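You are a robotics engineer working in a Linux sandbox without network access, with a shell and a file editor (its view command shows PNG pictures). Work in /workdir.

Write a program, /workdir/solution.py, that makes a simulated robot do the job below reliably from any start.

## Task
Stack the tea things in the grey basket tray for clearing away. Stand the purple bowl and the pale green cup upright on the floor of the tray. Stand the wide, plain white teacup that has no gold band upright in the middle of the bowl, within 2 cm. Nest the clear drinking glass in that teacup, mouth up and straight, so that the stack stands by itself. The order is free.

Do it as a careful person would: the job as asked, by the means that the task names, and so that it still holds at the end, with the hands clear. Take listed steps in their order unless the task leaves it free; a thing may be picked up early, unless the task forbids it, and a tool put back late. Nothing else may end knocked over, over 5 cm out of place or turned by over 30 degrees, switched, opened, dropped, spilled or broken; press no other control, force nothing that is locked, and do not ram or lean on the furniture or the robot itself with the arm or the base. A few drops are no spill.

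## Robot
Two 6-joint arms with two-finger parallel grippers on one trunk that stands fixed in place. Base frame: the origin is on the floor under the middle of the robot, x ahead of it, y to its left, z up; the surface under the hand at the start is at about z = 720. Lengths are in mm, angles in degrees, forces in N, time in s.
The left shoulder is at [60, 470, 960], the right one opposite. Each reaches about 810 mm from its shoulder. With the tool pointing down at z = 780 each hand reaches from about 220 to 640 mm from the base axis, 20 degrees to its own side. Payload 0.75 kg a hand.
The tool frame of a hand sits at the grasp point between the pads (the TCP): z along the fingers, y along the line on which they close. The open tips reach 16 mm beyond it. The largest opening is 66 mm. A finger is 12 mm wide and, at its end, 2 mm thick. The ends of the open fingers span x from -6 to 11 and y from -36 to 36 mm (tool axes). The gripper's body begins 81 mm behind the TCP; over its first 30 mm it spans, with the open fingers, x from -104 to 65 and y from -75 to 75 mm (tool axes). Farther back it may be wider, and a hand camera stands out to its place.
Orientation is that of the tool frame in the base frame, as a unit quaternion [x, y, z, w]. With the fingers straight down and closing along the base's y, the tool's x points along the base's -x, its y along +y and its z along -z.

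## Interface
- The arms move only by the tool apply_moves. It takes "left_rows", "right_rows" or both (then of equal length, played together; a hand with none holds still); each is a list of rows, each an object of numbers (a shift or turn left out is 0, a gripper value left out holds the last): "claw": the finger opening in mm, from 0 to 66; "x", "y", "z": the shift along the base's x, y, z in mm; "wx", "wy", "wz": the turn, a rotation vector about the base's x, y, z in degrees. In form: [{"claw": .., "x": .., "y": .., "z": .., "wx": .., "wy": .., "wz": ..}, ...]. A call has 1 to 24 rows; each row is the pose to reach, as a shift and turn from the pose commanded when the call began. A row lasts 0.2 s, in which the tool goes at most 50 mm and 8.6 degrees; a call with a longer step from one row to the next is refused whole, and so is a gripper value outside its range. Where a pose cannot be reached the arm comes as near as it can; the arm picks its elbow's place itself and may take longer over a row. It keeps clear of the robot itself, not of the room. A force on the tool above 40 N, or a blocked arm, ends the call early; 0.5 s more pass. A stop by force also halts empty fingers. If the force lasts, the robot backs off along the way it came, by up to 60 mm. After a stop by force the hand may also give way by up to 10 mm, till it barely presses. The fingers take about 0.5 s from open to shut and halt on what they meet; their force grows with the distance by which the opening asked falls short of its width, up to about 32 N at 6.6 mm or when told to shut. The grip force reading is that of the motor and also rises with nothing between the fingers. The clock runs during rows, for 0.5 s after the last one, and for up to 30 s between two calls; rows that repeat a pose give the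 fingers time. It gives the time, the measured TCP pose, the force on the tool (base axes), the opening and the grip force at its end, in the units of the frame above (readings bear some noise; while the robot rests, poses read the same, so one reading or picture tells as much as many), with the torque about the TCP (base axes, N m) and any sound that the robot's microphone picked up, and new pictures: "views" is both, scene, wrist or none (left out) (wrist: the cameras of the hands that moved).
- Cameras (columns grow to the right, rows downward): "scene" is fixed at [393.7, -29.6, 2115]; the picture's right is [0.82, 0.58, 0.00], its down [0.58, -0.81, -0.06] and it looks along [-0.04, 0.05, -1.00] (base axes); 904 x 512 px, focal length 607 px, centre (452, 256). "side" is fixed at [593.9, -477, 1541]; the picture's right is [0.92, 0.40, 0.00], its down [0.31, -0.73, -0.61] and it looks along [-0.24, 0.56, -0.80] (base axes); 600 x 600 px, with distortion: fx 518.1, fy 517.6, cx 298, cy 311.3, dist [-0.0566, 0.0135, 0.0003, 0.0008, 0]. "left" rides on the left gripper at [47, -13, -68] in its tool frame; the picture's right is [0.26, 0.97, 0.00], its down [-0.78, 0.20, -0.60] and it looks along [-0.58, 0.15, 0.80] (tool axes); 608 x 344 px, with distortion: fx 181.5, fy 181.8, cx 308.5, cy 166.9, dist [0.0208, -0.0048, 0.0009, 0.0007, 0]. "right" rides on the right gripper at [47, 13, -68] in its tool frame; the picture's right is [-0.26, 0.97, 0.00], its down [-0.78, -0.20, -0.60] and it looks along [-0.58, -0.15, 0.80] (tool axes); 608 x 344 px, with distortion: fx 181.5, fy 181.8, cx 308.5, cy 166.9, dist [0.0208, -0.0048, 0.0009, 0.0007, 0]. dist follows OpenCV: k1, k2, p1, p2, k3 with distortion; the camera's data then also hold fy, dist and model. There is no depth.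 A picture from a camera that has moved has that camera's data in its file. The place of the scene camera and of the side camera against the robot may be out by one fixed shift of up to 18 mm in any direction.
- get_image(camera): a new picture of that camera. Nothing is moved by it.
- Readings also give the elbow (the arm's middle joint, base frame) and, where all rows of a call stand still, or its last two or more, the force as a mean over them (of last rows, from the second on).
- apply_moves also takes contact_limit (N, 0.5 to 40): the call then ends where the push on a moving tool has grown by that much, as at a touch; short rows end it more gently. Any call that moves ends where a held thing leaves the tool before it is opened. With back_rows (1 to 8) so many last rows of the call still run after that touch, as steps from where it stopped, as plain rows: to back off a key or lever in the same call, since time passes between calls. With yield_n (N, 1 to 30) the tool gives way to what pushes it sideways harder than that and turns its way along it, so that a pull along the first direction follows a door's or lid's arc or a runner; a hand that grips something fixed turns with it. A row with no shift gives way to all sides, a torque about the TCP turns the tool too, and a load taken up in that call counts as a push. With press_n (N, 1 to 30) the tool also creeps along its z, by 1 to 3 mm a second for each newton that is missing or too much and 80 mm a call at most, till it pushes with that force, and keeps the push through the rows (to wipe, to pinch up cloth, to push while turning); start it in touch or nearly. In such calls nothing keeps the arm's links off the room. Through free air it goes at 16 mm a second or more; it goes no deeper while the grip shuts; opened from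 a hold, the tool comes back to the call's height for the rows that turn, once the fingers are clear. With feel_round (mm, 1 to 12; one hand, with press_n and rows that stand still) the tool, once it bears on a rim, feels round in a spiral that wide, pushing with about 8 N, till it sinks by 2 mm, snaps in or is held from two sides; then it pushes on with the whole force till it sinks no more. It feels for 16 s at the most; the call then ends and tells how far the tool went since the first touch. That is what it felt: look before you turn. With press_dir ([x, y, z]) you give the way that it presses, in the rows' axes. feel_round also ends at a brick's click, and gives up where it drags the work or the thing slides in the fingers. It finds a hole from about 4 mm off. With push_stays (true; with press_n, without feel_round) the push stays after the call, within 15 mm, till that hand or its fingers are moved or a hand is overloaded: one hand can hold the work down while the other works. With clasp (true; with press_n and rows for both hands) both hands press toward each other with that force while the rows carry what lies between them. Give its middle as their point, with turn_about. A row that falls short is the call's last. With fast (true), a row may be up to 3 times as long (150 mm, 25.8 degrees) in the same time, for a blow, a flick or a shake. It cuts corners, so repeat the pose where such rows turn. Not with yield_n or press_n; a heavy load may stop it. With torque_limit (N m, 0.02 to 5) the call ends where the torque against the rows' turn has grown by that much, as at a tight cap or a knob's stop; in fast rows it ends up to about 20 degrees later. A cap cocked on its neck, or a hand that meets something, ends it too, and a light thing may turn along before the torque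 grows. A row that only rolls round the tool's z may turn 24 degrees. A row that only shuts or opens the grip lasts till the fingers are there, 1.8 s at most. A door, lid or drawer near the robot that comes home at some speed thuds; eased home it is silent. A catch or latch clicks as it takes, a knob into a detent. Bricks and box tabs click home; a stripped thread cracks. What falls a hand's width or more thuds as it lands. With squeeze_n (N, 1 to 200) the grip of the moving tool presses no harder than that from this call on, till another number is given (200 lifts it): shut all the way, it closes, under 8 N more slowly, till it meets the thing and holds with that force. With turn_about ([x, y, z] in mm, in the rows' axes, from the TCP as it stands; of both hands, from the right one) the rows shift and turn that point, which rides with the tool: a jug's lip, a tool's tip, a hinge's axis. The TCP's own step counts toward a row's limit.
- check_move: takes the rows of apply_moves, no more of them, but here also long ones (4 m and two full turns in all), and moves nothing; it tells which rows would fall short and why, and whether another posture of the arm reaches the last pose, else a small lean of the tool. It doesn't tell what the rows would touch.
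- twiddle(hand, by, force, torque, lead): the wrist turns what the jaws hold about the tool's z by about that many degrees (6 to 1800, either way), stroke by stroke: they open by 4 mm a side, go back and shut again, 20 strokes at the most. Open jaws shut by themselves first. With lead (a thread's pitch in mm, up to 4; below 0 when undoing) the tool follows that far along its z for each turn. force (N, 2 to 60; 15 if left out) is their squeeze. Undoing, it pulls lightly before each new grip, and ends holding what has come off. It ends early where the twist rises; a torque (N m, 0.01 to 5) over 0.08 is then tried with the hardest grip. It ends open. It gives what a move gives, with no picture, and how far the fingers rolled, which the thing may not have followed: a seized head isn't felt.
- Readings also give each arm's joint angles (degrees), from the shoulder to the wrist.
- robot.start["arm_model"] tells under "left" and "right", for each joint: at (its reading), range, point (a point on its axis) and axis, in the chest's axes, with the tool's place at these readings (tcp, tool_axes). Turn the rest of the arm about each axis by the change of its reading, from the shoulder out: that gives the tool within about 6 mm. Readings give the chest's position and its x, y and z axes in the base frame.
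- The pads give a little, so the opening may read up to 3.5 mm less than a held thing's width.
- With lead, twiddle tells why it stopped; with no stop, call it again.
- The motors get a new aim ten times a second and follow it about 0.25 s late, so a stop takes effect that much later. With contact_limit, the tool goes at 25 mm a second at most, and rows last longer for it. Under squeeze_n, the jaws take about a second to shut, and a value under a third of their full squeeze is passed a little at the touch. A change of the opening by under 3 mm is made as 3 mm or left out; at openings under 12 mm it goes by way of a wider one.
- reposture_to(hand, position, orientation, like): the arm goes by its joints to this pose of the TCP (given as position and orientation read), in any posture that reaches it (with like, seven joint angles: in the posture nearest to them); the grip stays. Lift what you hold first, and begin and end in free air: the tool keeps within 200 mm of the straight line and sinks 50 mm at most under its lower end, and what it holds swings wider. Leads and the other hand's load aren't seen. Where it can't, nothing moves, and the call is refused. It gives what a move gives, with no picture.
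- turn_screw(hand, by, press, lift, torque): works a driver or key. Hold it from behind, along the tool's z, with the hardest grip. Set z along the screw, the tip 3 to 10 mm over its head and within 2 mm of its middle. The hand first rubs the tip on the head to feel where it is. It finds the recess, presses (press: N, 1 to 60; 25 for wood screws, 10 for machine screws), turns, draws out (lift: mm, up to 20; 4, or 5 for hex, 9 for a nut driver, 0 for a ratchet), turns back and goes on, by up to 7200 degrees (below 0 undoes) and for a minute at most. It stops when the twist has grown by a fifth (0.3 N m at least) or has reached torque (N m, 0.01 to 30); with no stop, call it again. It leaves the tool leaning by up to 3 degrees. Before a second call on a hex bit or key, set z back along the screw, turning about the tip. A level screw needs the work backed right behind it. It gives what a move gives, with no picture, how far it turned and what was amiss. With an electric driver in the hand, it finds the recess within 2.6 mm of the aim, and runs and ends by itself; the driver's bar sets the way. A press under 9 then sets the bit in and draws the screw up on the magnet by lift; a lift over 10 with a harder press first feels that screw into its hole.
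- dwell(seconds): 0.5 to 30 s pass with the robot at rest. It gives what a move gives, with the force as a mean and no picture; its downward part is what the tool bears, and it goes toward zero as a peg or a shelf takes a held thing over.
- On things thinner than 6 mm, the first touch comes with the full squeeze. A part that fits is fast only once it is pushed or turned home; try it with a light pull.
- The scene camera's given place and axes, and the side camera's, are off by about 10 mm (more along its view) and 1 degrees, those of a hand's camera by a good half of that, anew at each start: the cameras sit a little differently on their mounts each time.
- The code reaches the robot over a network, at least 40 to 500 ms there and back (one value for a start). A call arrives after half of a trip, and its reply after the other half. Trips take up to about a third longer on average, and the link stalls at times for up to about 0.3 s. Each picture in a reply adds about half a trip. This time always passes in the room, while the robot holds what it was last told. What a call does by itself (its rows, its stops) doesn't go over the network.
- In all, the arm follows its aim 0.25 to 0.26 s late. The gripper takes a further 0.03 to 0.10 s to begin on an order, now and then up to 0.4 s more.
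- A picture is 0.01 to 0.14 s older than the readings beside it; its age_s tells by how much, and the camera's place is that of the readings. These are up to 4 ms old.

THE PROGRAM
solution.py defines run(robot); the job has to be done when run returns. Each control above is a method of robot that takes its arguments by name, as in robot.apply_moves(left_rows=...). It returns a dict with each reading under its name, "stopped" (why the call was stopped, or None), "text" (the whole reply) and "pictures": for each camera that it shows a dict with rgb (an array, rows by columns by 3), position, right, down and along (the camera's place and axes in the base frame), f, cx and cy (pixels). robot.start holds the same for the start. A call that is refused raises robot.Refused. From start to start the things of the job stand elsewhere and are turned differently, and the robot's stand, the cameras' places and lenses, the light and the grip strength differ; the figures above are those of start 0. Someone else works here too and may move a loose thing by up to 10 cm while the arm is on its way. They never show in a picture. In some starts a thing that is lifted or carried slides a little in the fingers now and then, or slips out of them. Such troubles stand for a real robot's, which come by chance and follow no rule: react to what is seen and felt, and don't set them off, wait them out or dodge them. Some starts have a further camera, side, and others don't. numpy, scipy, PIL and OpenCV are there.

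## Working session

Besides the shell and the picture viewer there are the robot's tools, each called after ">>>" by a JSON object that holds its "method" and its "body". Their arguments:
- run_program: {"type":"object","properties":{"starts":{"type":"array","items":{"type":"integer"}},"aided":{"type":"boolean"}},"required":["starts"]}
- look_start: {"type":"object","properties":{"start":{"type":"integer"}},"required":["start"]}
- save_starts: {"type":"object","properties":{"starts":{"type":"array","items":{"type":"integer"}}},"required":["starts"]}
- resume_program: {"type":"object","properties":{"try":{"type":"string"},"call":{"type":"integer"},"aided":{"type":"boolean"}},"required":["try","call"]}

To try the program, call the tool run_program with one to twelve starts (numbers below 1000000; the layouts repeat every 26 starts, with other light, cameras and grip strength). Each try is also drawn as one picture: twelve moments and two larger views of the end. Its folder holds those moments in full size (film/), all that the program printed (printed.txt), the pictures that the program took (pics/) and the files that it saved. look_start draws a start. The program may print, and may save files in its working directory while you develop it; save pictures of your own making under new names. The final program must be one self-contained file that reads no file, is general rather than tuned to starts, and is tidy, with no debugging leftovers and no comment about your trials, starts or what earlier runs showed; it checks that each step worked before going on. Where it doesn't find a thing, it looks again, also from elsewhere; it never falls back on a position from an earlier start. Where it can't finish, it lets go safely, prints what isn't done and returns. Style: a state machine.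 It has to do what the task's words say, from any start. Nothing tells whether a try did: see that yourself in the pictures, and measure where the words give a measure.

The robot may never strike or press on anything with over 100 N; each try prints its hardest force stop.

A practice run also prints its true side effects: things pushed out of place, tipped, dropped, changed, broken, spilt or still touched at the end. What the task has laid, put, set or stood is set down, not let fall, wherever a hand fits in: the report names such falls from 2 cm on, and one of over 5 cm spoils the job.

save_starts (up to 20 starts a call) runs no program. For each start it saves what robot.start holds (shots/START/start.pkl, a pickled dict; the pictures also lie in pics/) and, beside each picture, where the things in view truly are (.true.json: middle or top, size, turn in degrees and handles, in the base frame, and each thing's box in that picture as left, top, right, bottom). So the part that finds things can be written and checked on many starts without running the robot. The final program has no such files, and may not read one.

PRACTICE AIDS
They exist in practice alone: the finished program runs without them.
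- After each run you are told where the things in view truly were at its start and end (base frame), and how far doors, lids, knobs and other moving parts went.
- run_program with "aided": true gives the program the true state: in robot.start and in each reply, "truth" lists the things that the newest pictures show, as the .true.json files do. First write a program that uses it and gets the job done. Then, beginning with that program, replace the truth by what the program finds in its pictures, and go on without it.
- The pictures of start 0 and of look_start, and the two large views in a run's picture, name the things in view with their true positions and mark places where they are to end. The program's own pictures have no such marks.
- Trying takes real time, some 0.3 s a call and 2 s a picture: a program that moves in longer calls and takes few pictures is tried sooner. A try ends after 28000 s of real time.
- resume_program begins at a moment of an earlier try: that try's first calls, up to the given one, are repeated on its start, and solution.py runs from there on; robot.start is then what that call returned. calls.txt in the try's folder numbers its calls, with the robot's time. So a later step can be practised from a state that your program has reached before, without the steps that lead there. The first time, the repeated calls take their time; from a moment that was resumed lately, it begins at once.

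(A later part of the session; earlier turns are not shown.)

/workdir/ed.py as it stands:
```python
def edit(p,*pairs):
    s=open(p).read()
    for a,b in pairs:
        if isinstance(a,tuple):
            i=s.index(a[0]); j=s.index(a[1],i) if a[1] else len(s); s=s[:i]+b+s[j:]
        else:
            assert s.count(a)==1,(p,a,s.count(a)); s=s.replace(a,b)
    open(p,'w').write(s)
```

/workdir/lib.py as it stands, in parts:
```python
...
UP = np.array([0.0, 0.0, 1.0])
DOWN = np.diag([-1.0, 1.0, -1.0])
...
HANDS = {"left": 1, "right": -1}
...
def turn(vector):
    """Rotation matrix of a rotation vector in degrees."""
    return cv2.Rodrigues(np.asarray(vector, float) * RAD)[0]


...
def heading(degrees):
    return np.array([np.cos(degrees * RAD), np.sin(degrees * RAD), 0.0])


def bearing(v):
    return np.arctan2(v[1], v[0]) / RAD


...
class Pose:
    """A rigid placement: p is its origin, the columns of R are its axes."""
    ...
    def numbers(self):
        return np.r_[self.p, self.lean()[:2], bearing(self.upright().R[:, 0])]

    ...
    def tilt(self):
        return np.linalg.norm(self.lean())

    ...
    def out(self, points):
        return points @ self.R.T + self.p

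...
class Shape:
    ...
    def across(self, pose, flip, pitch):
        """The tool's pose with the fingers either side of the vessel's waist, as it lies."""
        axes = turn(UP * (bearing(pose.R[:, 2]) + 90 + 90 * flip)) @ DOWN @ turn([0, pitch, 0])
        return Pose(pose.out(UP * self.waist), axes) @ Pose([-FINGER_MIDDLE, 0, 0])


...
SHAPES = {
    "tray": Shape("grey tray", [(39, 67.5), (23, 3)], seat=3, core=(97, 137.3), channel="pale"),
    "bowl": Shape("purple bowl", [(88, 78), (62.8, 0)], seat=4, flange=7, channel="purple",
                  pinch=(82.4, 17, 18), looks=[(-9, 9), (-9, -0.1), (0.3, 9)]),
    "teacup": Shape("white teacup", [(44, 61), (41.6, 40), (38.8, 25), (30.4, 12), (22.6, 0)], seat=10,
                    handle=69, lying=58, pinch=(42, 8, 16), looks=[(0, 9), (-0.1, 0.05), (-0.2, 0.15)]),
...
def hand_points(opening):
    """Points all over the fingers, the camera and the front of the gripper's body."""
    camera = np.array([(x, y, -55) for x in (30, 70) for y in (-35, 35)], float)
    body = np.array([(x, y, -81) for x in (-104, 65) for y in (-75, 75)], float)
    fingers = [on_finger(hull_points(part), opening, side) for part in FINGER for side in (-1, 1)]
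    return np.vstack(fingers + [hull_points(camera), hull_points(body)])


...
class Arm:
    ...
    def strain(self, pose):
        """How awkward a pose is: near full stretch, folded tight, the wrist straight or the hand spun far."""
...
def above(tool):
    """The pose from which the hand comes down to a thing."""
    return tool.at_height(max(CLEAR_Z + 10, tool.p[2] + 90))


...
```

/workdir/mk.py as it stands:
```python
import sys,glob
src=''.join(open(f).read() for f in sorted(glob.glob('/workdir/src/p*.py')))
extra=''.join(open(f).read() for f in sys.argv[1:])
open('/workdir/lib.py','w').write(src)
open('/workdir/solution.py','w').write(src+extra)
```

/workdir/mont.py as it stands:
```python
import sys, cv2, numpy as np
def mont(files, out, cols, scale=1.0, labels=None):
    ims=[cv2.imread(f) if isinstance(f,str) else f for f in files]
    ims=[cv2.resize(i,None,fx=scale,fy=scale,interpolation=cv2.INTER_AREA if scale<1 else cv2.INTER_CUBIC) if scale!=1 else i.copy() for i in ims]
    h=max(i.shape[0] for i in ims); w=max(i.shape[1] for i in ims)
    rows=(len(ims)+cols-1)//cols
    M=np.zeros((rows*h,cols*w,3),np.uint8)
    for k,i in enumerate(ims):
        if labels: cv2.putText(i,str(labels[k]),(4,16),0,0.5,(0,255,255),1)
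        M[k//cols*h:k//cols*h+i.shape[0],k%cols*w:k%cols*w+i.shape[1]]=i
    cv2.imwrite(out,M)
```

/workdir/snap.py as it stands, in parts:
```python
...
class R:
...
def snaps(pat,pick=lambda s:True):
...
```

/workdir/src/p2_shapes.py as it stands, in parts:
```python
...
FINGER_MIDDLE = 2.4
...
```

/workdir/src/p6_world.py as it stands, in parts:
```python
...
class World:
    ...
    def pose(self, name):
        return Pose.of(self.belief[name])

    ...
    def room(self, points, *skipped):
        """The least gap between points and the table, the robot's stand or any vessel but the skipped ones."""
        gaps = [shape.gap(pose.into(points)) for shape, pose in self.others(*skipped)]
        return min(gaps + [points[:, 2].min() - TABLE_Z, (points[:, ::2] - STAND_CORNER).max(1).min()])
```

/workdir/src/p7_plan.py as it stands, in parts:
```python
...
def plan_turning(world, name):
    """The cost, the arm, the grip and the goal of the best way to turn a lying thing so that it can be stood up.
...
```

```bash
cd /workdir && cat src/p7_plan.py src/p2_shapes.py
```

```text
# ---------------------------------------------------------------- planning

BASES = {"bowl": "tray", "cup": "tray", "teacup": "bowl", "glass": "teacup"}
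CLAW_TO_TAKE = {"bowl": 40, "cup": 28, "teacup": 30, "glass": 30}
CLAW_TO_LEAVE = {"bowl": 32, "cup": 24, "teacup": 16, "glass": 30}
CLAW_WIDE = 66
OFF_CENTRE = {"teacup": 16, "glass": 9}
ANGLES = range(0, 360, 15)
# Ways to pinch a wall, as pitch, share of the full depth and cost: a slanted finger cannot go as deep.
PINCHES = [(0, 1, 0), (0, 0.4, 6)] + [(side * pitch, share, pitch / 7) for pitch, share
                                      in ((10, 0.7), (20, 0.4), (32, 0.35), (45, 0.35)) for side in (-1, 1)]


def in_place(world, name):
    """Whether a thing stands upright where the task wants it."""
    base = BASES[name]
    if not {name, base} <= world.known:
        return False
    pose = world.pose(name)
    foot = world.pose(base).into(pose.p)
    if pose.tilt() > 6 or abs(foot[2] - SHAPES[base].seat) > 6:
        return False
    if base != "tray":
        return np.linalg.norm(foot[:2]) < OFF_CENTRE[name]
    return world.inside(pose.p, "tray") and not (name == "cup" and world.inside(pose.p, "bowl"))


def ready(world, base):
    """Whether things may be stood in a base."""
    return base in world.known and (base == "tray" or in_place(world, base) and ready(world, BASES[base]))


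def tightness(gap, wanted=12):
    return np.where(gap < 0.5, np.inf, 14 * np.maximum(0, 1 - gap / wanted) ** 2)


def tray_spots(world):
    """The places, in the tray's frame, where bowl and cup have the most room within easy reach.

    Both arms have to reach the bowl; the cup needs only the arm that is nearest to it.
    """
    tray, frame, arms = SHAPES["tray"], world.pose("tray"), list(world.arms.values())
    grid = np.array(list(product(range(-84, 85, 6), range(-126, 127, 6), [tray.seat])), float)
    spots, costs = {}, {}
    for name, scale in (("bowl", 55), ("cup", 72)):
        if name == "cup" and name in world.known:
            arms = [min(arms, key=lambda arm: arm.distance(world.pose("cup").p))]
        reach = np.max([arm.distance(frame.out(grid)) for arm in arms], 0)
        walls = tray.core + tray.rings[-1, 0] - 2 - np.abs(grid[:, :2]) - SHAPES[name].radius_at(30)
        spots[name], costs[name] = grid, (np.maximum(0, reach - 500) / scale) ** 4 + tightness(walls, 28).sum(1)
        if in_place(world, name):
            spots[name], costs[name] = frame.into(world.pose(name).p)[None], np.zeros(1)
    gaps = cdist(spots["bowl"], spots["cup"]) - SHAPES["bowl"].radius - SHAPES["cup"].radius
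    total = costs["bowl"][:, None] + costs["cup"] + tightness(gaps, 32)
    bowl, cup = np.unravel_index(np.argmin(total), total.shape)
    return {"bowl": spots["bowl"][bowl], "cup": spots["cup"][cup]}


def spot_for(world, name, base):
    """Where a thing's foot belongs, in its base's frame; without a base, that is where it first stood."""
    if base is None:
        return world.homes[name]
    return tray_spots(world)[name] if base == "tray" else UP * SHAPES[base].seat


def goal_pose(world, base, spot, yaw, grip):
    """Where a thing is to stand; in the bowl it goes a little off the middle, for its handle and the finger."""
    goal = Pose(spot if base is None else world.pose(base).out(spot), turn(UP * yaw))
    return goal @ Pose([-6.5, -5 * unit(grip.p[:2])[1], 0]) if base == "bowl" else goal


def above(tool):
    """The pose from which the hand comes down to a thing."""
    return tool.at_height(max(CLEAR_Z + 10, tool.p[2] + 90))


def hand_cost(world, arm, name, tool, claw):
    """What speaks against a pose of the hand at a thing, and against the way down to it.

    The hand has to slant down steeply enough for the wrist to stay off the table.
    """
    if tool.R[2, 2] > -0.55:
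        return np.inf
    strain = 0.0
    for pose in (above(tool), tool @ Pose(-UP * 65), tool):
        strain += arm.strain(pose) / 3
        if strain == np.inf:
            return strain
    hand = tool.out(hand_points(claw))
    return strain + tightness(min(world.room(hand - tool.R[:, 2] * back, name) for back in (0, 25)))


def plan_placing(world, arm, name, base, spot, grip):
    """The cost and the yaw of the best way to set down a thing that is held by this grip."""
    start, options = arm.joints_for(world.pose(name) @ grip), []
    for yaw in ANGLES:
        goal = goal_pose(world, base, spot, yaw, grip)
        cost = hand_cost(world, arm, name, goal @ grip, CLAW_TO_LEAVE[name])
        if cost < np.inf and SHAPES[name].handle and base != "bowl":
            cost += tightness(world.room(goal.out(SHAPES[name].handle_points), name) - 5)
        if cost < np.inf and start is not None:
            cost += abs(arm.joints_for(goal @ grip)[5] - start[5]) / 100
        options.append((cost, yaw))
    return min(options)


def claw_to_take(world, name):
    """In the tray there is less room to open the fingers."""
    return (CLAW_TO_LEAVE if world.inside(world.pose(name).p, "tray") else CLAW_TO_TAKE)[name]


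def taking_cost(world, arm, name, grip):
    """What speaks against a grip on a thing as it stands, such as having been tried there before."""
    pose, claw = world.pose(name), claw_to_take(world, name)
    tool = pose @ grip
    tries = sum(np.linalg.norm(tool.p - place) < 25 for place in world.tried)
    cost = hand_cost(world, arm, name, tool, claw) + 3 * tries
    if cost < np.inf and fallen(pose):
        cost += arm.strain(above(pose.upright() @ grip)) / 3
    return cost + tightness(SHAPES[name].gap(grip.out(hand_points(claw)), wall=False), 20)


def plan_taking(world, name, base, spot):
    """The cost, the arm and the grip of the best way to take a thing up and set it down at its spot.

    A hand's camera looks to one side, so one of the two ways round (flip) shows more of the thing.
    """
    least, best = np.inf, (None, None)
    for (pitch, share, cost), arm, flip in product(PINCHES, world.arms.values(), (-1, 1)):
        extra = cost + arm.distance(world.pose(name).p) / 100 + 1.5 * (flip == HANDS[arm.name])
        if extra + 1 >= least:
            continue
        grips = [SHAPES[name].grip(azimuth, flip, pitch, share) for azimuth in ANGLES]
        costs = [extra + taking_cost(world, arm, name, grip) for grip in grips]
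        for index in np.argsort(costs)[::2]:
            if costs[index] + 1 < least:
                total = costs[index] + plan_placing(world, arm, name, base, spot, grips[index])[0]
                if total < least:
                    least, best = total, (arm, grips[index])
    return (least, *best)


def plan_turning(world, name):
    """The cost, the arm, the grip and the goal of the best way to turn a lying thing so that it can be stood up.

    For that it has to lie across the arm's way, with its mouth to the arm's own side.
    The hand's camera sees all of it only from the side of its foot (flip below 0).
    """
    shape, pose, home, options = SHAPES[name], world.pose(name), world.homes[name], []
    for arm, flip, pitch, aside in product(world.arms.values(), (-1, 1), (-35, -20, 0, 20, 35), (25, 50)):
        way = bearing(home - arm.chain.shoulder) + 100 * HANDS[arm.name]
        laid = shape.laid(home + heading(way) * aside, way)
        taking, laying = shape.across(pose, flip, pitch), shape.across(laid, flip, pitch)
        cost = 16 + (aside + abs(pitch)) / 20 + 2 * flip
        cost += sum(hand_cost(world, arm, name, tool, CLAW_WIDE) for tool in (taking, laying))
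        cost += tightness(world.room(laid.out(shape.points) + UP * 20, name), 20)
        grip = pose.inverse() @ taking
        options.append((cost, arm, grip, laying @ grip.inverse()))
    return min(options, key=lambda option: option[0])


def carry_height(world, name, start, end):
    """How high a thing's foot has to be to pass over all that is near the straight way."""
    way, sweep = between(start, end, 20), max(SHAPES[name].radius, SHAPES[name].handle) + 25
    tops = [pose.p[2] + shape.height for shape, pose in world.others(name)
            if shape.spread(pose.into(way)).min() < max(shape.radius, shape.handle) + sweep]
    return max(tops + [TABLE_Z + 40]) + 30


# ------------------------------------------------------------------ shapes

class Shape:
    """An open vessel: rings of (radius, height) from the rim down, round a point or a rectangle.

    seat: how high over its foot a thing stands in it. handle: how far its handle reaches along its x.
    pinch: the radius and the lean of its wall at the rim, and how deep the fingers take it.
    looks: the lowest and highest contrast to what is round it, greenness and blueness.
    lying: its tilt when it has fallen over. waist: a height at which it fits between the open fingers.
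    """

    STEPS = 72

    def __init__(self, label, rings, seat=0, core=(0, 0), handle=0, flange=0, channel="light",
                 pinch=None, looks=None, lying=None, waist=None):
        self.label, self.seat, self.handle, self.flange = label, seat, handle, flange
        self.channel, self.pinch, self.looks, self.lying, self.waist = channel, pinch, looks, lying, waist
        self.rings, self.core = np.array(rings, float), np.array(core, float)
        self.radius, self.height = self.rings[0]
        self.clear = channel == "clear"
        self.least_support = 0.42 if self.clear else 0.5
        self.points = np.vstack([self.ring(*ring) for ring in self.rings])
        self.bulk = np.vstack([self.ring(0.6 * self.radius_at(height), height, 5)
                               for height in np.linspace(10, self.height - 10, 4)])
        corners = self.rings - [1.5, 0]
        if flange:
            corners = np.insert(corners, 1, corners[0] - [flange, 0], 0)
        self.profile = between(corners[:-1], corners[1:], 24).reshape(-1, 2)
        arc = np.linspace(-100, 100, 14 if handle else 0) * RAD
        self.handle_points = np.c_[self.radius + (handle - self.radius - 3) * np.cos(arc), 0 * arc,
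                                   self.height - 24 + 18 * np.sin(arc)]

    def ring(self, radius, height, steps=STEPS):
        angles = (np.arange(steps) + 0.5) * 2 * np.pi / steps
        spokes = np.c_[np.cos(angles), np.sin(angles)]
        return np.c_[spokes * radius + np.sign(spokes) * self.core, np.full(steps, height)]

    def spread(self, points):
        """How far points in the shape's own frame lie from its axis or core; below 0 within the core."""
        beyond = np.abs(points[..., :2]) - self.core
        return np.linalg.norm(np.maximum(beyond, 0), axis=-1) + np.minimum(beyond.max(-1), 0)

    def middle(self, pose):
        return pose.out(UP * self.height / 2)

    def radius_at(self, height):
        return np.interp(height, self.rings[::-1, 1], self.rings[::-1, 0])

    def laid(self, point, way):
        """Its pose on its side, with its middle over a point of the table and its mouth pointing that way."""
        axes = turn(heading(way + 90) * self.lying)
        points = self.points @ axes.T
        return Pose(np.r_[point[:2] - points[:, :2].mean(0), TABLE_Z - points[:, 2].min()], axes)

    def gap(self, points, wall=True):
        """The least room between points in the shape's own frame and its wall or handle."""
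        near = points[(points[:, 2] < self.height + 20) & (self.spread(points) < self.radius + 50)]
        gaps = [20.0]
        if len(near) and wall:
            gaps.append(cdist(np.c_[self.spread(near), near[:, 2]], self.profile).min() - 1.5)
        if len(near) and self.handle:
            gaps.append(cdist(near, self.handle_points).min() - 5)
        return min(gaps)

    def grip(self, azimuth, flip, pitch, share):
        """The tool's pose in the shape's own frame with the wall between the fingers, by a share of the depth."""
        radius, lean, depth = self.pinch
        spoke = heading(azimuth)
        axes = turn(np.cross(UP, spoke) * lean) @ turn(UP * (azimuth - 90 * flip)) @ DOWN @ turn([0, pitch, 0])
        down_wall = -(UP + spoke * np.tan(lean * RAD)) * depth * share
        return Pose(spoke * radius + UP * self.height + down_wall, axes) @ Pose([-FINGER_MIDDLE, 0, 0])

    def across(self, pose, flip, pitch):
        """The tool's pose with the fingers either side of the vessel's waist, as it lies."""
        axes = turn(UP * (bearing(pose.R[:, 2]) + 90 + 90 * flip)) @ DOWN @ turn([0, pitch, 0])
        return Pose(pose.out(UP * self.waist), axes) @ Pose([-FINGER_MIDDLE, 0, 0])


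def fallen(pose):
    return pose.tilt() > 25


SHAPES = {
    "tray": Shape("grey tray", [(39, 67.5), (23, 3)], seat=3, core=(97, 137.3), channel="pale"),
    "bowl": Shape("purple bowl", [(88, 78), (62.8, 0)], seat=4, flange=7, channel="purple",
                  pinch=(82.4, 17, 18), looks=[(-9, 9), (-9, -0.1), (0.3, 9)]),
    "teacup": Shape("white teacup", [(44, 61), (41.6, 40), (38.8, 25), (30.4, 12), (22.6, 0)], seat=10,
                    handle=69, lying=58, pinch=(42, 8, 16), looks=[(0, 9), (-0.1, 0.05), (-0.2, 0.15)]),
    "cup": Shape("pale green cup", [(33.7, 69.5), (31.6, 8), (24.6, 0)], handle=62, lying=88,
                 pinch=(31.7, 1, 18), looks=[(-0.2, 9), (0.05, 0.2), (-0.35, 0)]),
    "glass": Shape("drinking glass", [(35.8, 107.7), (27.3, 0)], channel="clear", lying=85, waist=26,
                   pinch=(34, 4.5, 22), looks=[(-0.8, 0.75), (-0.15, 0.15), (-0.3, 0.3)]),
}

# One finger, as x, distance outward from its pad, and z: its two convex parts and its tip's outline.
FINGER = [
    np.array([(7, 0, 16), (7, 3, 16), (-2, 0, 16), (-2, 3, 16),
              (19, 4, -38), (19, 25, -38), (-21, 4, -38), (-21, 22, -38)], float),
    np.array([(20, 4, -36), (20, 24, -36), (27, 6, -48), (27, 27, -48), (22, 7, -62), (22, 27, -62),
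              (-21, 4, -38), (-30, 7, -62), (-30, 27, -62)], float),
]
FINGER_TIP = np.array([(14.4, 18.5, -20), (7.1, 3.2, 16), (7.1, 0, 16), (-2.2, 0, 16), (-15.2, 3.5, -20)])
FINGER_MIDDLE = 2.4
HAND_CAMERA = np.array([47.0, 0.0, -68.0])


def on_finger(points, opening, side):
    return (points + [0, opening / 2, 0]) * [1, side, 1]


def hull_points(corners):
    first, second = np.triu_indices(len(corners), 1)
    return between(corners[first], corners[second], 10).reshape(-1, 3)


@lru_cache(maxsize=None)
def hand_points(opening):
    """Points all over the fingers, the camera and the front of the gripper's body."""
    camera = np.array([(x, y, -55) for x in (30, 70) for y in (-35, 35)], float)
    body = np.array([(x, y, -81) for x in (-104, 65) for y in (-75, 75)], float)
    fingers = [on_finger(hull_points(part), opening, side) for part in FINGER for side in (-1, 1)]
    return np.vstack(fingers + [hull_points(camera), hull_points(body)])
```

```bash
cd /workdir && ls runs | grep 042; ls runs/042_start163; cat runs/042_start163/printed.txt | head -60; cat topple.py
```

```text
042_start160
042_start161
042_start162
042_start163
042_start164
042_start165
042_start166
042_start167
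calls.txt
film
film.png
log.pkl
over.pkl
pics
printed.txt
snaps.pkl
solution.py
trace.txt
lift: staged fall
plan: no grip on the drinking glass will do
plan: no grip on the drinking glass will do
plan: no grip on the drinking glass will do
plan: no grip on the drinking glass will do
plan: no grip on the drinking glass will do
plan: no grip on the drinking glass will do
plan: no grip on the drinking glass will do
plan: no grip on the drinking glass will do
plan: no grip on the drinking glass will do
Not done: the drinking glass does not stand in the white teacup.


# ---- practice only: tip the glass over, so that the recovery can be worked on
_done=[False]; _way=[None]; _lift,_plan=Job.lift,Job.plan; SEED=globals().get('SEED',0)
def plan(s):
    r=_plan(s)
    if s.name!='glass' or _done[0]: return r
    w=s.world; g=w.pose('glass'); rng=np.random.default_rng(SEED+int(abs(np.sum(s.robot.start['left_position'])*10)))
    for _ in range(300):
        way=rng.uniform(0,360); d=heading(way)
        ends=np.array([g.p+d*k+UP*35+np.cross(UP,d)*e for k in (60,100,135) for e in (-20,20)])
        if w.room(ends,'glass')<19.9 or any(w.inside(e+d*15,'tray') for e in ends): continue
        o=[]
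        for side,flip,sg in product((-90,90),(-1,1),(-1,1)):
            grip=SHAPES['glass'].grip(way+side-g.numbers()[5],flip,sg*26,0.5); tool=g@grip
            if tool.R[:,2]@d<0: continue
            T=turn(np.cross(UP,d)*46); piv=g.p+d*27
            o.append((hand_cost(w,s.arm,'glass',tool,30)+s.arm.strain(Pose(piv+T@(tool.p-piv),T@tool.R)),grip))
        c,grip=min(o,key=lambda x:x[0])
        if c<25: break
    s.grip=grip; _way[0]=way
    return r
def lift(s):
    if s.name!='glass' or _done[0]: return _lift(s)
    _done[0]=True; w,arm=s.world,s.arm; g=s.hanging(); d=heading(_way[0]); piv=g.p+d*27
    for a in (23,46):
        T=turn(np.cross(UP,d)*a); s.bring(Pose(piv+T@(g.p-piv)+UP*3,T@g.R),8)
    arm.grip(36); arm.back_off(45); arm.grip(0); arm.go(g.shifted(UP*70)@s.held.inverse(),14)
    tr('STAGED way %.0f'%_way[0],g.p,REC[0].truth.get('glass'))
    raise Trouble('staged fall')
Job.lift,Job.plan=lift,plan
```

View /workdir/runs/042_start163/film.png

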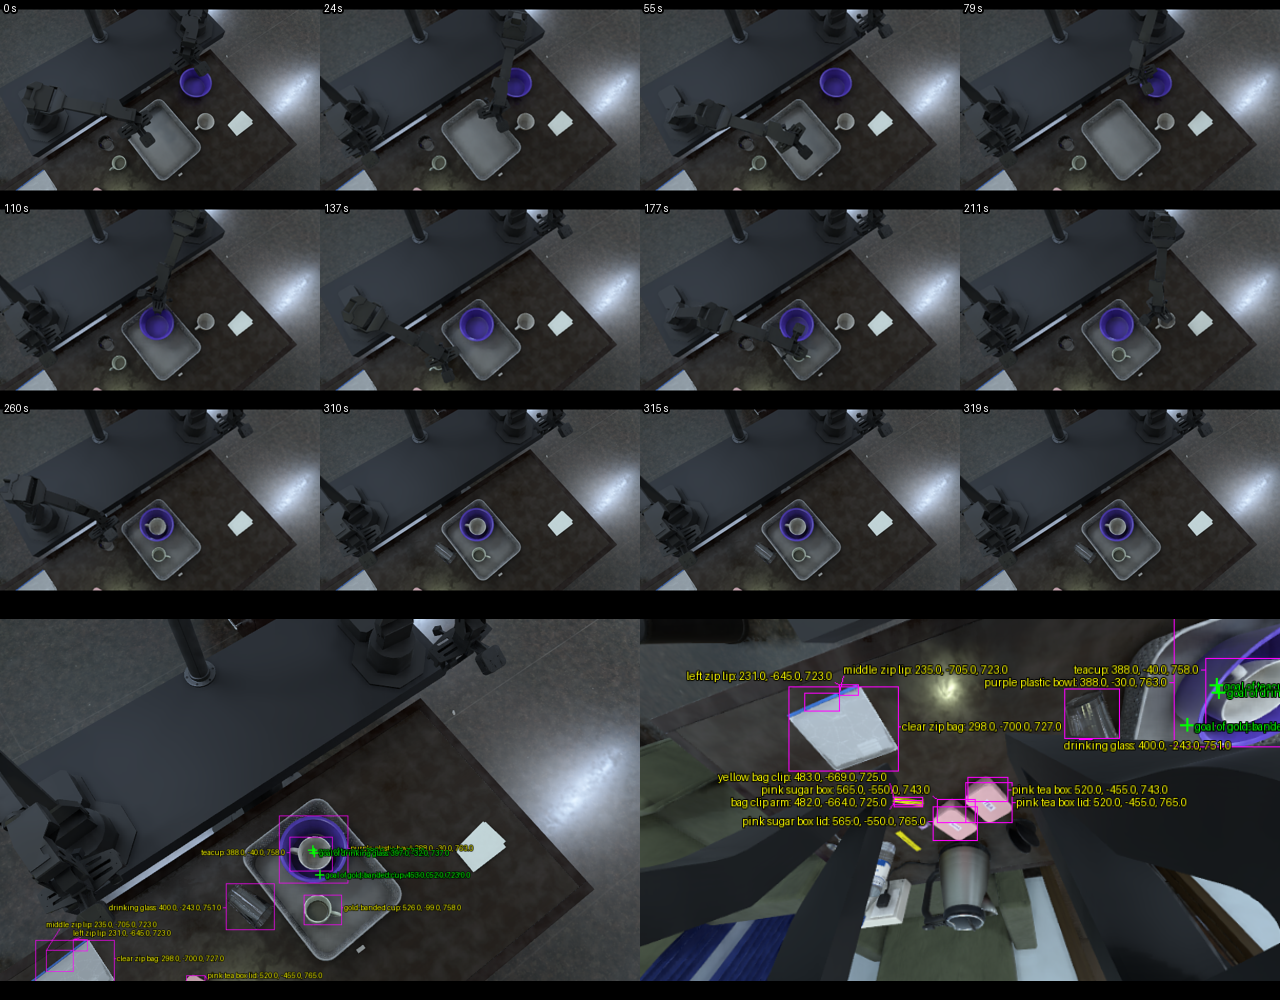

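```bash
cd /workdir && cat snap.py; tail -40 runs/042_start163/trace.txt | cut -c1-220
```

```text
import pickle,glob,numpy as np,cv2
import lib as S
from lib import *
from mont import mont
np.set_printoptions(precision=1,suppress=True,linewidth=200,formatter={'float':lambda x:'%5.1f'%x})
class R:
    def __init__(s,log): s.log=log; s.start=log[0][2]
    def get_image(s,camera): return s.log[s.i][2]
def snaps(pat,pick=lambda s:True):
    for d in sorted(glob.glob(('/workdir/runs/%s*'%pat if pat[-1]!='/' else '/workdir/runs/'+pat[:-1]))):
        log=pickle.load(open(d+'/log.pkl','rb')); r=R(log); w=World(r)
        for s in pickle.load(open(d+'/snaps.pkl','rb')):
            if not pick(s): continue
            for k,sl in s['slot'].items(): assert w.belief.slot[k]==sl,k
            w.belief.restore((s['mean'],s['cov'])); w.known=set(s['known']); w.grey=dict(s['grey']); w.homes=dict(s.get('homes',{})); r.i=s['i']; w.last_held=dict(s.get('last_held',{}))
            w.reply=[l[2] for l in log[:s['i']+1] if isinstance(l[2],dict) and 'left_joint angles' in l[2]][-1]
            s['run']=d.split('/')[-1]; s['rgb']=log[s['i']][2]['pictures'][s['camera']]['rgb']
            for k in ('held','grip'):
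                if s[k] is not None: s[k]=Pose(*s[k])
            yield s,w,w.view(s['camera'])
def truepose(s,k):
    o=s['truth'][k]; return Pose(np.r_[o['centre'][:2],o['foot_top_z'][0]]-{'teacup':12.5,'cup':14.5}.get(k,0)*heading(o['yaw']),turn(UP*o['yaw']))
def draw(s,sets,sc=2,crop=None):
    im=((s['rgb'][...,::-1]/255.)**.7*255).astype(np.uint8); im=cv2.resize(im,None,fx=sc,fy=sc,interpolation=cv2.INTER_CUBIC)
    for px,c in sets:
        for u,v in px: cv2.circle(im,(int((u+.5)*sc),int((v+.5)*sc)),1,c,-1)
    if crop is not None:
        u,v,w,h=crop; im=cv2.getRectSubPix(im,(int(w*sc),int(h*sc)),(float(u*sc),float(v*sc)))
    return im
150 == recover glass cpu 25
150 == choose glass cpu 25
151   fit#106 scene tray 166/1.00 bowl 76/1.00 teacup 35/1.00 cup 30/0.83 glass 48/0.73
152   fit#107 side tray 166/0.93 bowl 65/0.95 teacup 29/0.90 cup 39/0.82 glass 64/0.78
152 == plan glass cpu 25
152 !! TROUBLE plan no grip on the drinking glass will do
152 == recover glass cpu 25
152 == choose glass cpu 25
153   fit#108 scene tray 166/1.00 bowl 76/1.00 teacup 35/1.00 cup 30/0.83 glass 48/0.71
154   fit#109 side tray 166/0.93 bowl 65/0.95 teacup 29/0.93 cup 39/0.79 glass 64/0.78
154 == plan glass cpu 26
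154 !! TROUBLE plan no grip on the drinking glass will do
154 == recover glass cpu 26
154 == choose glass cpu 26
155   fit#110 scene tray 166/1.00 bowl 76/1.00 teacup 35/1.00 cup 30/0.87 glass 49/0.78
156   fit#111 side tray 166/0.93 bowl 65/0.95 teacup 29/0.93 cup 39/0.79 glass 64/0.77
156 == plan glass cpu 26
156 !! TROUBLE plan no grip on the drinking glass will do
156 == recover glass cpu 27
156 == choose glass cpu 27
157   fit#112 scene tray 166/1.00 bowl 76/1.00 teacup 35/1.00 cup 30/0.87 glass 49/0.78
158   fit#113 side tray 166/0.93 bowl 65/0.98 teacup 29/0.93 cup 39/0.82 glass 64/0.78
158 == plan glass cpu 27
158 !! TROUBLE plan no grip on the drinking glass will do
158 == recover glass cpu 27
158 == choose glass cpu 27
159   fit#114 scene tray 166/1.00 bowl 76/1.00 teacup 35/1.00 cup 30/0.87 glass 49/0.71
160   fit#115 side tray 166/0.93 bowl 65/0.97 teacup 29/0.93 cup 39/0.79 glass 64/0.77
160 == plan glass cpu 28
160 !! TROUBLE plan no grip on the drinking glass will do
160 == recover glass cpu 28
160 == choose glass cpu 28
161   fit#116 scene tray 166/1.00 bowl 76/1.00 teacup 35/1.00 cup 30/0.87 glass 49/0.73
162   fit#117 side tray 166/0.93 bowl 65/0.97 teacup 29/0.97 cup 39/0.79 glass 64/0.75
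162 == plan glass cpu 28
162 !! TROUBLE plan no grip on the drinking glass will do
162 == recover glass cpu 29
162 == choose glass cpu 29
163   fit#118 scene tray 166/1.00 bowl 76/1.00 teacup 35/1.00 cup 30/0.87 glass 49/0.69
164   fit#119 side tray 166/0.93 bowl 65/0.94 teacup 29/0.97 cup 40/0.75 glass 64/0.78
```

```bash
cd /workdir && python3 mk.py >/dev/null; cat > q1.py <<'E'
from snap import *
last=None
for s,w,v in snaps('042_start163/',lambda s:True): last=(s,w,v)
s,w,v=last
p=w.pose('glass'); print(p.p,p.R[:,2],p.tilt(),w.homes['glass'],w.pose('tray').numbers())
name='glass'; shape=SHAPES[name]; home=w.homes[name]
for arm, flip, pitch, aside in product(w.arms.values(), (-1, 1), (-35, -20, 0, 20, 35), (25, 50)):
    way = bearing(home - arm.chain.shoulder) + 100 * HANDS[arm.name]
    laid = shape.laid(home + heading(way) * aside, way)
    taking, laying = shape.across(p, flip, pitch), shape.across(laid, flip, pitch)
    def parts(tool):
        hand=tool.out(hand_points(66))
        return [round(float(arm.strain(x)),1) for x in (above(tool),tool)], round(float(min(w.room(hand - tool.R[:, 2] * back, name) for back in (0, 25))),1)
    if arm.name=='right': print(arm.name,flip,pitch,aside,parts(taking),parts(laying),round(float(w.room(laid.out(shape.points)+UP*20,name)),1))
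E
python3 q1.py; sed -n 1,290p src/p6_world.py
```

```text
[354.8 -258.5 746.1] [  0.9   0.3   0.1] 85.3617073684548 [322.8 -287.5 719.9] [455.7 -49.8 719.8  -0.1   0.1  93.5]
right -1 -35 25 ([15.1, inf], 8.0) ([1.4, 2.8], -0.9) 20.0
right -1 -35 50 ([15.1, inf], 8.0) ([2.1, 4.0], -0.5) 20.0
right -1 -20 25 ([2.8, inf], 5.1) ([1.9, 5.2], 4.3) 20.0
right -1 -20 50 ([2.8, inf], 5.1) ([2.7, 6.8], 12.8) 20.0
right -1 0 25 ([0.0, 0.0], 0.3) ([3.1, 8.6], 13.4) 20.0
right -1 0 50 ([0.0, 0.0], 0.3) ([3.5, 9.4], 13.4) 20.0
right -1 20 25 ([0.0, 0.0], -0.9) ([4.3, 9.3], 12.9) 20.0
right -1 20 50 ([0.0, 0.0], -0.9) ([3.9, 8.8], 12.9) 20.0
right -1 35 25 ([0.0, 0.0], -0.4) ([4.8, 7.3], 13.8) 20.0
right -1 35 50 ([0.0, 0.0], -0.4) ([3.8, 6.0], 13.8) 20.0
right 1 -35 25 ([inf, inf], -1.5) ([5.7, 9.1], 13.7) 20.0
right 1 -35 50 ([inf, inf], -1.5) ([4.8, 7.9], 13.7) 20.0
right 1 -20 25 ([2.7, inf], -1.1) ([4.6, 10.2], 12.8) 20.0
right 1 -20 50 ([2.7, inf], -1.1) ([4.4, 9.8], 12.8) 20.0
right 1 0 25 ([2.5, 2.5], -0.8) ([2.7, 8.1], 13.4) 20.0
right 1 0 50 ([2.5, 2.5], -0.8) ([3.3, 9.1], 13.4) 20.0
right 1 20 25 ([5.3, inf], 3.0) ([1.0, 3.7], 2.2) 20.0
right 1 20 50 ([5.3, inf], 3.0) ([1.8, 5.3], 1.1) 20.0
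right 1 35 25 ([17.0, inf], 5.7) ([0.2, 0.8], 4.7) 20.0
right 1 35 50 ([17.0, inf], 5.7) ([0.9, 2.0], 0.4) 20.0


# ------------------------------------------------------------------- world

STANDING = np.array([0.3, 0.3, 0.3, 0.1, 0.1, 0.3])
STAND_CORNER = np.array([175.0, 850.0])
REACH = 690.0


class World:
    """Where the cameras, the hands and the things are, kept up to date from pictures.

    homes: where each thing stood when it was first taken up. last_held: where the hand last had it.
    latest: the fixed cameras' newest pictures. backdrops: those from before each thing was first taken up.
    mistaken: where things were sought in vain. tried: where the fingers have set out to take a thing.
    """

    def __init__(self, robot):
        self.robot, self.reply, self.belief = robot, robot.start, Belief()
        self.fixed = [name for name in ("scene", "side") if name in robot.start["pictures"]]
        self.arms = {name: Arm(self, name) for name in HANDS}
        self.known, self.grey = set(), {}
        self.homes, self.last_held, self.mistaken, self.tried = {}, {}, [], []
        self.latest, self.backdrops = {}, {}
        self.forget()

    def forget(self):
        self.known.clear()
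        self.grey.clear()
        for name in self.fixed:
            self.belief.set(name, 0, [10, 10, 14, 0.8, 0.8, 0.8])
        for name in SHAPES:
            self.belief.set(name, 0, STANDING)
        for arm in self.arms.values():
            arm.forget()

    def pose(self, name):
        return Pose.of(self.belief[name])

    def put(self, name, pose, sigma=0):
        self.belief.set(name, pose.numbers(), np.maximum(STANDING, sigma))
        self.known.add(name)

    def loosen(self, name, distance):
        self.belief.loosen(name, np.array([1, 1, 0, 0, 0, 0.2]) * distance)

    def put_loosely(self, name, pose, centre, errors):
        """Take a pose that may be out by the columns of errors: shifts, and turns about a centre."""
        self.put(name, pose)
        self.belief.loosen(name, np.linalg.solve(pose.rates(), lever_arm(pose.p - centre) @ errors))

    def put_found(self, name, pose):
        """Take a pose that a search has given.

        A thing that has been handled may have come to lean, and a fallen one may lie on its handle.
        """
        if fallen(pose):
            prop = 4 if SHAPES[name].handle else 0.5
            self.put_loosely(name, pose, SHAPES[name].middle(pose), np.diag([6, 6, prop, 2 * prop, 2 * prop, 8]))
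        else:
            self.put(name, pose, [4, 4, 2, 5, 5, 0] if name in self.last_held else [3, 3, 0, 0, 0, 1.5])

    def others(self, *names):
        return [(SHAPES[other], self.pose(other)) for other in sorted(self.known - set(names))]

    def inside(self, point, name):
        shape = SHAPES[name]
        return name in self.known and shape.spread(self.pose(name).into(point)) < shape.radius

    def view(self, camera):
        picture = self.robot.get_image(camera=camera)["pictures"][camera]
        if camera not in self.arms:
            view = self.latest[camera] = View(camera, picture)
            view.place(self.belief)
            return view
        self.arms[camera].forget_play()
        view = HandView(self.arms[camera], picture)
        view.place(self.belief)
        view.hide_fingers(5)
        return view

    def edges(self, view, name):
        """A thing's outline; over the pale tray a pale cup may be lighter or darker than its ground."""
        shape, pose = SHAPES[name], self.pose(name)
        channel = "clear" if shape.handle and self.inside(pose.p, "tray") else shape.channel
        return outline(view, channel, shape, pose, self.others(name))

    def refine(self, views, names, camera_free=True, tries=1):
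        """Fit the named things, and with them the cameras, to pictures. Gives a Sighting for each pair."""
        def models():
            parts = {}
            for view, name in product(views, names):
                camera, pose, edges = view.place(self.belief), self.pose(name), self.edges(view, name)
                flow = -edges.flow(view.pose.p) @ camera * camera_free
                telling = [1, 1, 1, 1, 1, SHAPES[name].core.any()]
                flow[..., self.belief.slot[name]] = edges.flow(pose.p) @ pose.rates() * telling
                parts[view, name] = edges, flow
            return parts

        return fit(self.belief, models, tries=tries)

    def observe(self, view, names):
        """Refine, leaving out each thing that does not lie on the edges. Gives the things confirmed."""
        names = [name for name in names if name in self.known]
        while names:
            saved = self.belief.save()
            sightings = self.refine([view], names)
            margins = {name: sighting.support - SHAPES[name].least_support
                       for (_, name), sighting in sightings.items() if sighting.count}
            if min(margins.values(), default=0) >= 0:
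                return {name for name in names if sightings[view, name].good(0)}
            self.belief.restore(saved)
            view.place(self.belief)
            names.remove(min(margins, key=margins.get))
        return set()

    def fit_tray(self, view):
        """Find how far a camera is out from where it sees the tray; nearly all of the outline has to fit."""
        saved = self.belief.save()
        found = self.refine([view], ["tray"], tries=10)[view, "tray"].good(0.82)
        if found:
            self.note_grey(view)
        else:
            self.belief.restore(saved)
        return found

    def fit_fingers(self, view):
        """Find the hand camera's mount from where it sees its own open fingers."""
        def models():
            camera, parts = view.place(self.belief), {}
            mount = self.belief.slot[view.name + " mount"]
            for side in (-1, 1):
                corners = view.finger_points(FINGER_TIP[::side], side)
                edges = Edges(view, "dark", corners[:-1], corners[1:])
                flow = np.zeros((len(edges.points), 2, len(self.belief.mean)))
                flow[..., mount] = -edges.flow(view.pose.p) @ camera[:, mount]
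                parts[side] = edges, flow
            return parts

        saved = self.belief.save()
        view.hidden[:] = 0
        found = all(sighting.good(0.35) for sighting in fit(self.belief, models, noise=3, tries=4).values())
        if not found:
            self.belief.restore(saved)
        view.place(self.belief)
        view.hide_fingers(5)
        return found

    def fit_held(self, view, name, held):
        """A thing's pose in the tool frame, and whether the picture bears it out.

        It is the last known one, unless the picture shows that the thing has slid.
        """
        best = view.tool @ held
        self.put(name, best)
        support = Sighting(self.edges(view, name)).support
        slips = np.kron(np.eye(2), view.tool.R) * [3, 1, 4, 2, 6, 4]
        for slide in (0, 8, 16, 24):
            wanted = max(0.4, support) + 0.06 + slide / 150
            if wanted < 1:
                self.put_loosely(name, view.tool @ held.shifted(UP * slide), view.tool.p, slips)
                sighting = self.refine([view], [name], camera_free=False)[view, name]
                if sighting.good(wanted):
                    best, support = self.pose(name), sighting.support
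        self.put(name, best)
        return view.tool.inverse() @ best, support > 0.3

    def note_grey(self, view):
        """Take the tray's floor as this camera's grey."""
        floor = np.vstack([SHAPES["tray"].ring(-inset, 3) for inset in (10, 40, 70)])
        colours = view.colours(self.pose("tray").out(floor))
        if len(colours) > 50:
            self.grey.setdefault(view.name, np.median(colours[len(colours) // 2:], 0))

    def mismatch(self, name, pose, views):
        """How far the colours at a place are from those of the named thing."""
        shape, features = SHAPES[name], []
        mouth, surround = (np.vstack([shape.ring(shape.radius * share, shape.height, 40) for share in shares])
                           for shares in (np.linspace(0.6, 0.97, 6), (1.3, 1.6)))
        for view in views:
            within, without = view.colours(pose.out(mouth)), view.colours(pose.out(surround))
            within = within[within.max(1) < np.log(250)]
            if view.name in self.grey and len(within) > 80 and len(without) > 20:
                colour = np.median(within[len(within) // 2:], 0)
                red, green, blue = colour - self.grey[view.name]
                features.append([colour.mean() - np.median(without.mean(1)),
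                                 green - (red + blue) / 2, blue - green])
        if shape.looks is None or not features or shape.clear and fallen(pose):
            return 0.0
        feature = np.median(features, 0)
        return np.abs(feature - np.clip(feature, *np.transpose(shape.looks))) @ [0.8, 8, 2]

    def misgiving(self, name, pose, views):
        """What speaks against a thing's being at a place.

        That is its colours, having been sought there in vain, and lying far off.
        """
        in_vain = sum(np.linalg.norm(pose.p - place) < 15 for place in self.mistaken)
        lying = self.doubt_lying(name, pose.out(SHAPES[name].bulk)) if fallen(pose) else 0
        return self.mismatch(name, pose, views) + 0.1 * in_vain + self.straying(name, pose.p) / 500 + lying

    def straying(self, name, point):
        """How much too far a point is from where the hand last had a thing, or else from the tray."""
        if name in self.last_held:
            return max(0, np.linalg.norm(point - self.last_held[name]) - 200)
        return 0 if name == "tray" else max(0, np.linalg.norm(point - self.pose("tray").p) - 400)

    def doubt_lying(self, name, points):
        """What speaks against a fallen thing's filling a set of points.

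        That is another vessel's wall running through them, or the fixed cameras seeing no change there.
        """
        doubt, same, shown = 0, 0, 1
        for shape, pose in self.others(name):
            gaps = shape.spread(pose.into(points)) - shape.radius_at(30)
            doubt += 0.3 * (gaps.min(-1) * gaps.max(-1) < 0)
        for before in self.backdrops.get(name, ()):
            now = self.latest[before.name]
            pixels = now.project(points)
            change = np.abs(now.sample(now.channels["clear"] - before.channels["clear"], pixels))
            same += (now.shows(pixels) & (change < 7)).sum(-1)
            shown += now.shows(pixels).sum(-1)
        return doubt + 0.5 * np.maximum(same / shown - 0.25, 0)

    def rest(self, name, pose):
        """A pose found by its rim, stood on whatever is under it; None if another thing is there."""
        shape, z = SHAPES[name], TABLE_Z
        for other, place in self.others(name):
            if shape.core.any() or shape.radius > other.radius + other.core[0] + 5:
                continue
            spread = other.spread(place.into(pose.p))
            if other.seat and spread < other.radius - 0.8 * shape.rings[-1, 0]:
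                z = max(z, place.p[2] + other.seat)
            elif spread < other.radius + 0.6 * shape.radius:
                return None
        return pose.at_height(z)

    def try_guess(self, name, guess, views):
        """Fit a thing from a guess and keep nothing of it; gives how well it is borne out, and its pose."""
        saved, known = self.belief.save(), set(self.known)
        self.put_found(name, guess)
        views = [view for view in views if view.overlooks(guess.p)]
        sightings = self.refine(views, [name]).values()
        pose, self.known = self.pose(name), known
        self.belief.restore(saved)
        for view in views:
            view.place(self.belief)
        weights = np.minimum([sighting.count for sighting in sightings], 50)
        fewest = 53 if SHAPES[name].clear and not fallen(pose) else 28
        support = weights @ [sighting.support for sighting in sightings] / max(weights.sum() + 3, fewest)
        return support - self.misgiving(name, pose, views), pose

    def guesses(self, name, views):
        """Where a thing may be: upright anywhere within reach, or, once handled, as last seen or fallen."""
        shape, ranked = SHAPES[name], []
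        for score, pose in scan(views, shape, 10):
            pose = self.rest(name, pose)
            if pose is not None and min(arm.distance(pose.p) for arm in self.arms.values()) < REACH:
                ranked.append((score - self.misgiving(name, pose, views), pose))
        ranked.sort(key=lambda entry: -entry[0])
        yield from (pose for score, pose in ranked[:3] if score > 0.2)
        if name in self.last_held:
            last = self.pose(name)
            stood = self.rest(name, last)
            if stood is not None and last.p[2] < stood.p[2] + 8:
                yield last
            if shape.lying:
                yield from scan_fallen(views, shape, last.p, partial(self.doubt_lying, name), 5)

    def locate(self, name, views):
        """Search pictures for a thing. Where it is not found, all stays as it was."""
        shape, best = SHAPES[name], None
        wanted = shape.least_support + 0.05
        for guess in self.guesses(name, views):
            support, pose = self.try_guess(name, guess, views)
            if support > wanted:
                wanted, best = support, pose
            if wanted > shape.least_support + 0.3:
                break
        if best is not None:
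            self.put_found(name, with_handle(views, shape, best) if shape.handle else best)
        return best is not None

    def room(self, points, *skipped):
        """The least gap between points and the table, the robot's stand or any vessel but the skipped ones."""
        gaps = [shape.gap(pose.into(points)) for shape, pose in self.others(*skipped)]
        return min(gaps + [points[:, 2].min() - TABLE_Z, (points[:, ::2] - STAND_CORNER).max(1).min()])
```

```bash
cd /workdir && cp -r src old/src_042 && python3 - <<'E'
from ed import edit
edit('src/p2_shapes.py',
 ('''    def across(self, pose, flip, pitch):
        """The tool's pose with the fingers either side of the vessel's waist, as it lies."""
        axes = turn(UP * (bearing(pose.R[:, 2]) + 90 + 90 * flip)) @ DOWN @ turn([0, pitch, 0])
        return Pose(pose.out(UP * self.waist), axes) @ Pose([-FINGER_MIDDLE, 0, 0])
''','''    def across(self, pose, flip, pitch, roll=0):
        """The tool's pose with the fingers either side of the vessel's waist, as it lies."""
        axes = turn(UP * (bearing(pose.R[:, 2]) + 90 + 90 * flip)) @ DOWN @ turn([roll, 0, 0])
        return Pose(pose.out(UP * self.waist), axes @ turn([0, pitch, 0])) @ Pose([-FINGER_MIDDLE, 0, 0])
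'''))
edit('src/p7_plan.py',
 ('''    for arm, flip, pitch, aside in product(world.arms.values(), (-1, 1), (-35, -20, 0, 20, 35), (25, 50)):
''','''    for arm, flip, pitch, roll, aside in product(world.arms.values(), (-1, 1), PITCHES, (0, -12, 12), (25, 50)):
'''),
 ("shape.across(pose, flip, pitch), shape","shape.across(pose, flip, pitch, roll), shape"),
 ("cost = 16 + (aside + abs(pitch)) / 20 + 2 * flip","cost = 16 + (aside + abs(pitch)) / 20 + abs(roll) / 6 + 2 * flip"),
 ("ANGLES = range(0, 360, 15)\n","ANGLES = range(0, 360, 15)\nPITCHES = (-35, -20, 0, 20, 35)\n"))
E
python3 mk.py; cat > q1.py <<'E'
from snap import *
import time
last=None
for s,w,v in snaps('042_start163/',lambda s:True): last=(s,w,v)
s,w,v=last
t=time.time(); r=plan_turning(w,'glass'); print(time.time()-t, r[0], r[1].name, (w.pose('glass')@r[2]).R[:,2])
tool=w.pose('glass')@r[2]; hand=tool.out(hand_points(66)); print(min(w.room(hand - tool.R[:, 2] * back, 'glass') for back in (0, 25)), hand[:,2].min())
E
python3 q1.py
```

```text
0.6016619205474854 28.311706574298526 right [ -0.1   0.2  -1.0]
5.07051165428561 725.0705116542856
```

```bash
cd /workdir && python3 mk.py devtools.py topple.py && cat noside.py && cat rep.py
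```

```text
_run=run
def run(robot):
    robot.start['pictures'].pop('side',None)
    _run(robot)
"""margins of traced runs"""
import sys,glob,re,pickle,numpy as np
for d in sorted(sum((glob.glob('/workdir/runs/%s*'%a) for a in sys.argv[1:]),[])):
    T=open(d+'/trace.txt').read().split('\n'); S=pickle.load(open(d+'/snaps.pkl','rb')); tr=S[-1]['truth']; t0=S[0]['truth']
    def ax(t,k):
        o=t[k]; a=o['yaw']*np.pi/180; return np.array(o['centre'][:2])-{'teacup':12.5,'cup':14.5}.get(k,0)*np.array([np.cos(a),np.sin(a)])
    st=None; cal=[]; moved=[]; errs=[]; held=[]; low={}
    for i,l in enumerate(T):
        m=re.match(r'\s*\d+ == (\w+) (\w+)',l)
        if m: st,nm=m.groups()
        if st=='calibrate' and ' tray ' in l: cal.append(float(l.split('/')[-1]))
        m=re.match(r'\s*\d+  at (\w+) \[(.*?)\] TRUE \[(.*?)\]',l)
        if m and st=='take': errs.append('%s %.0f'%(m[1][0],np.linalg.norm((np.array(m[2].split(),float)[:3]-np.array(m[3].split(),float))[:2])))
        if 'fit#' in l and st in('approach','take','check'):
            for n,c,s in re.findall(r'(\w+) (\d+)/([\d.]+)',l):
                if n==nm and ' at ' in T[i+1]: low[n]=min(low.get(n,1),float(s))
        if 'TROUBLE' in l:
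            k=[s for s in S if s['i']>=int(l.split()[0])][0]; n=k['name']
            moved.append('%s/%s moved %.0f'%(st,n,np.linalg.norm(ax(k['truth'],n)-ax(t0,n)) if n in t0 else -1))
    print(d.split('/')[-1],'cal',len(cal),'%.2f'%min(cal),'low',' '.join('%s %.2f'%(k[0],v) for k,v in low.items()),'| axis %.0f box %.0f glass %.0f'%(np.linalg.norm(ax(tr,'teacup')-ax(tr,'bowl')),np.linalg.norm(np.array(tr['teacup']['centre'][:2])-ax(tr,'bowl')),np.linalg.norm(ax(tr,'glass')-ax(tr,'teacup'))),'tilt',[tr[k]['tilt'] for k in('bowl','cup','teacup','glass')],moved)
```

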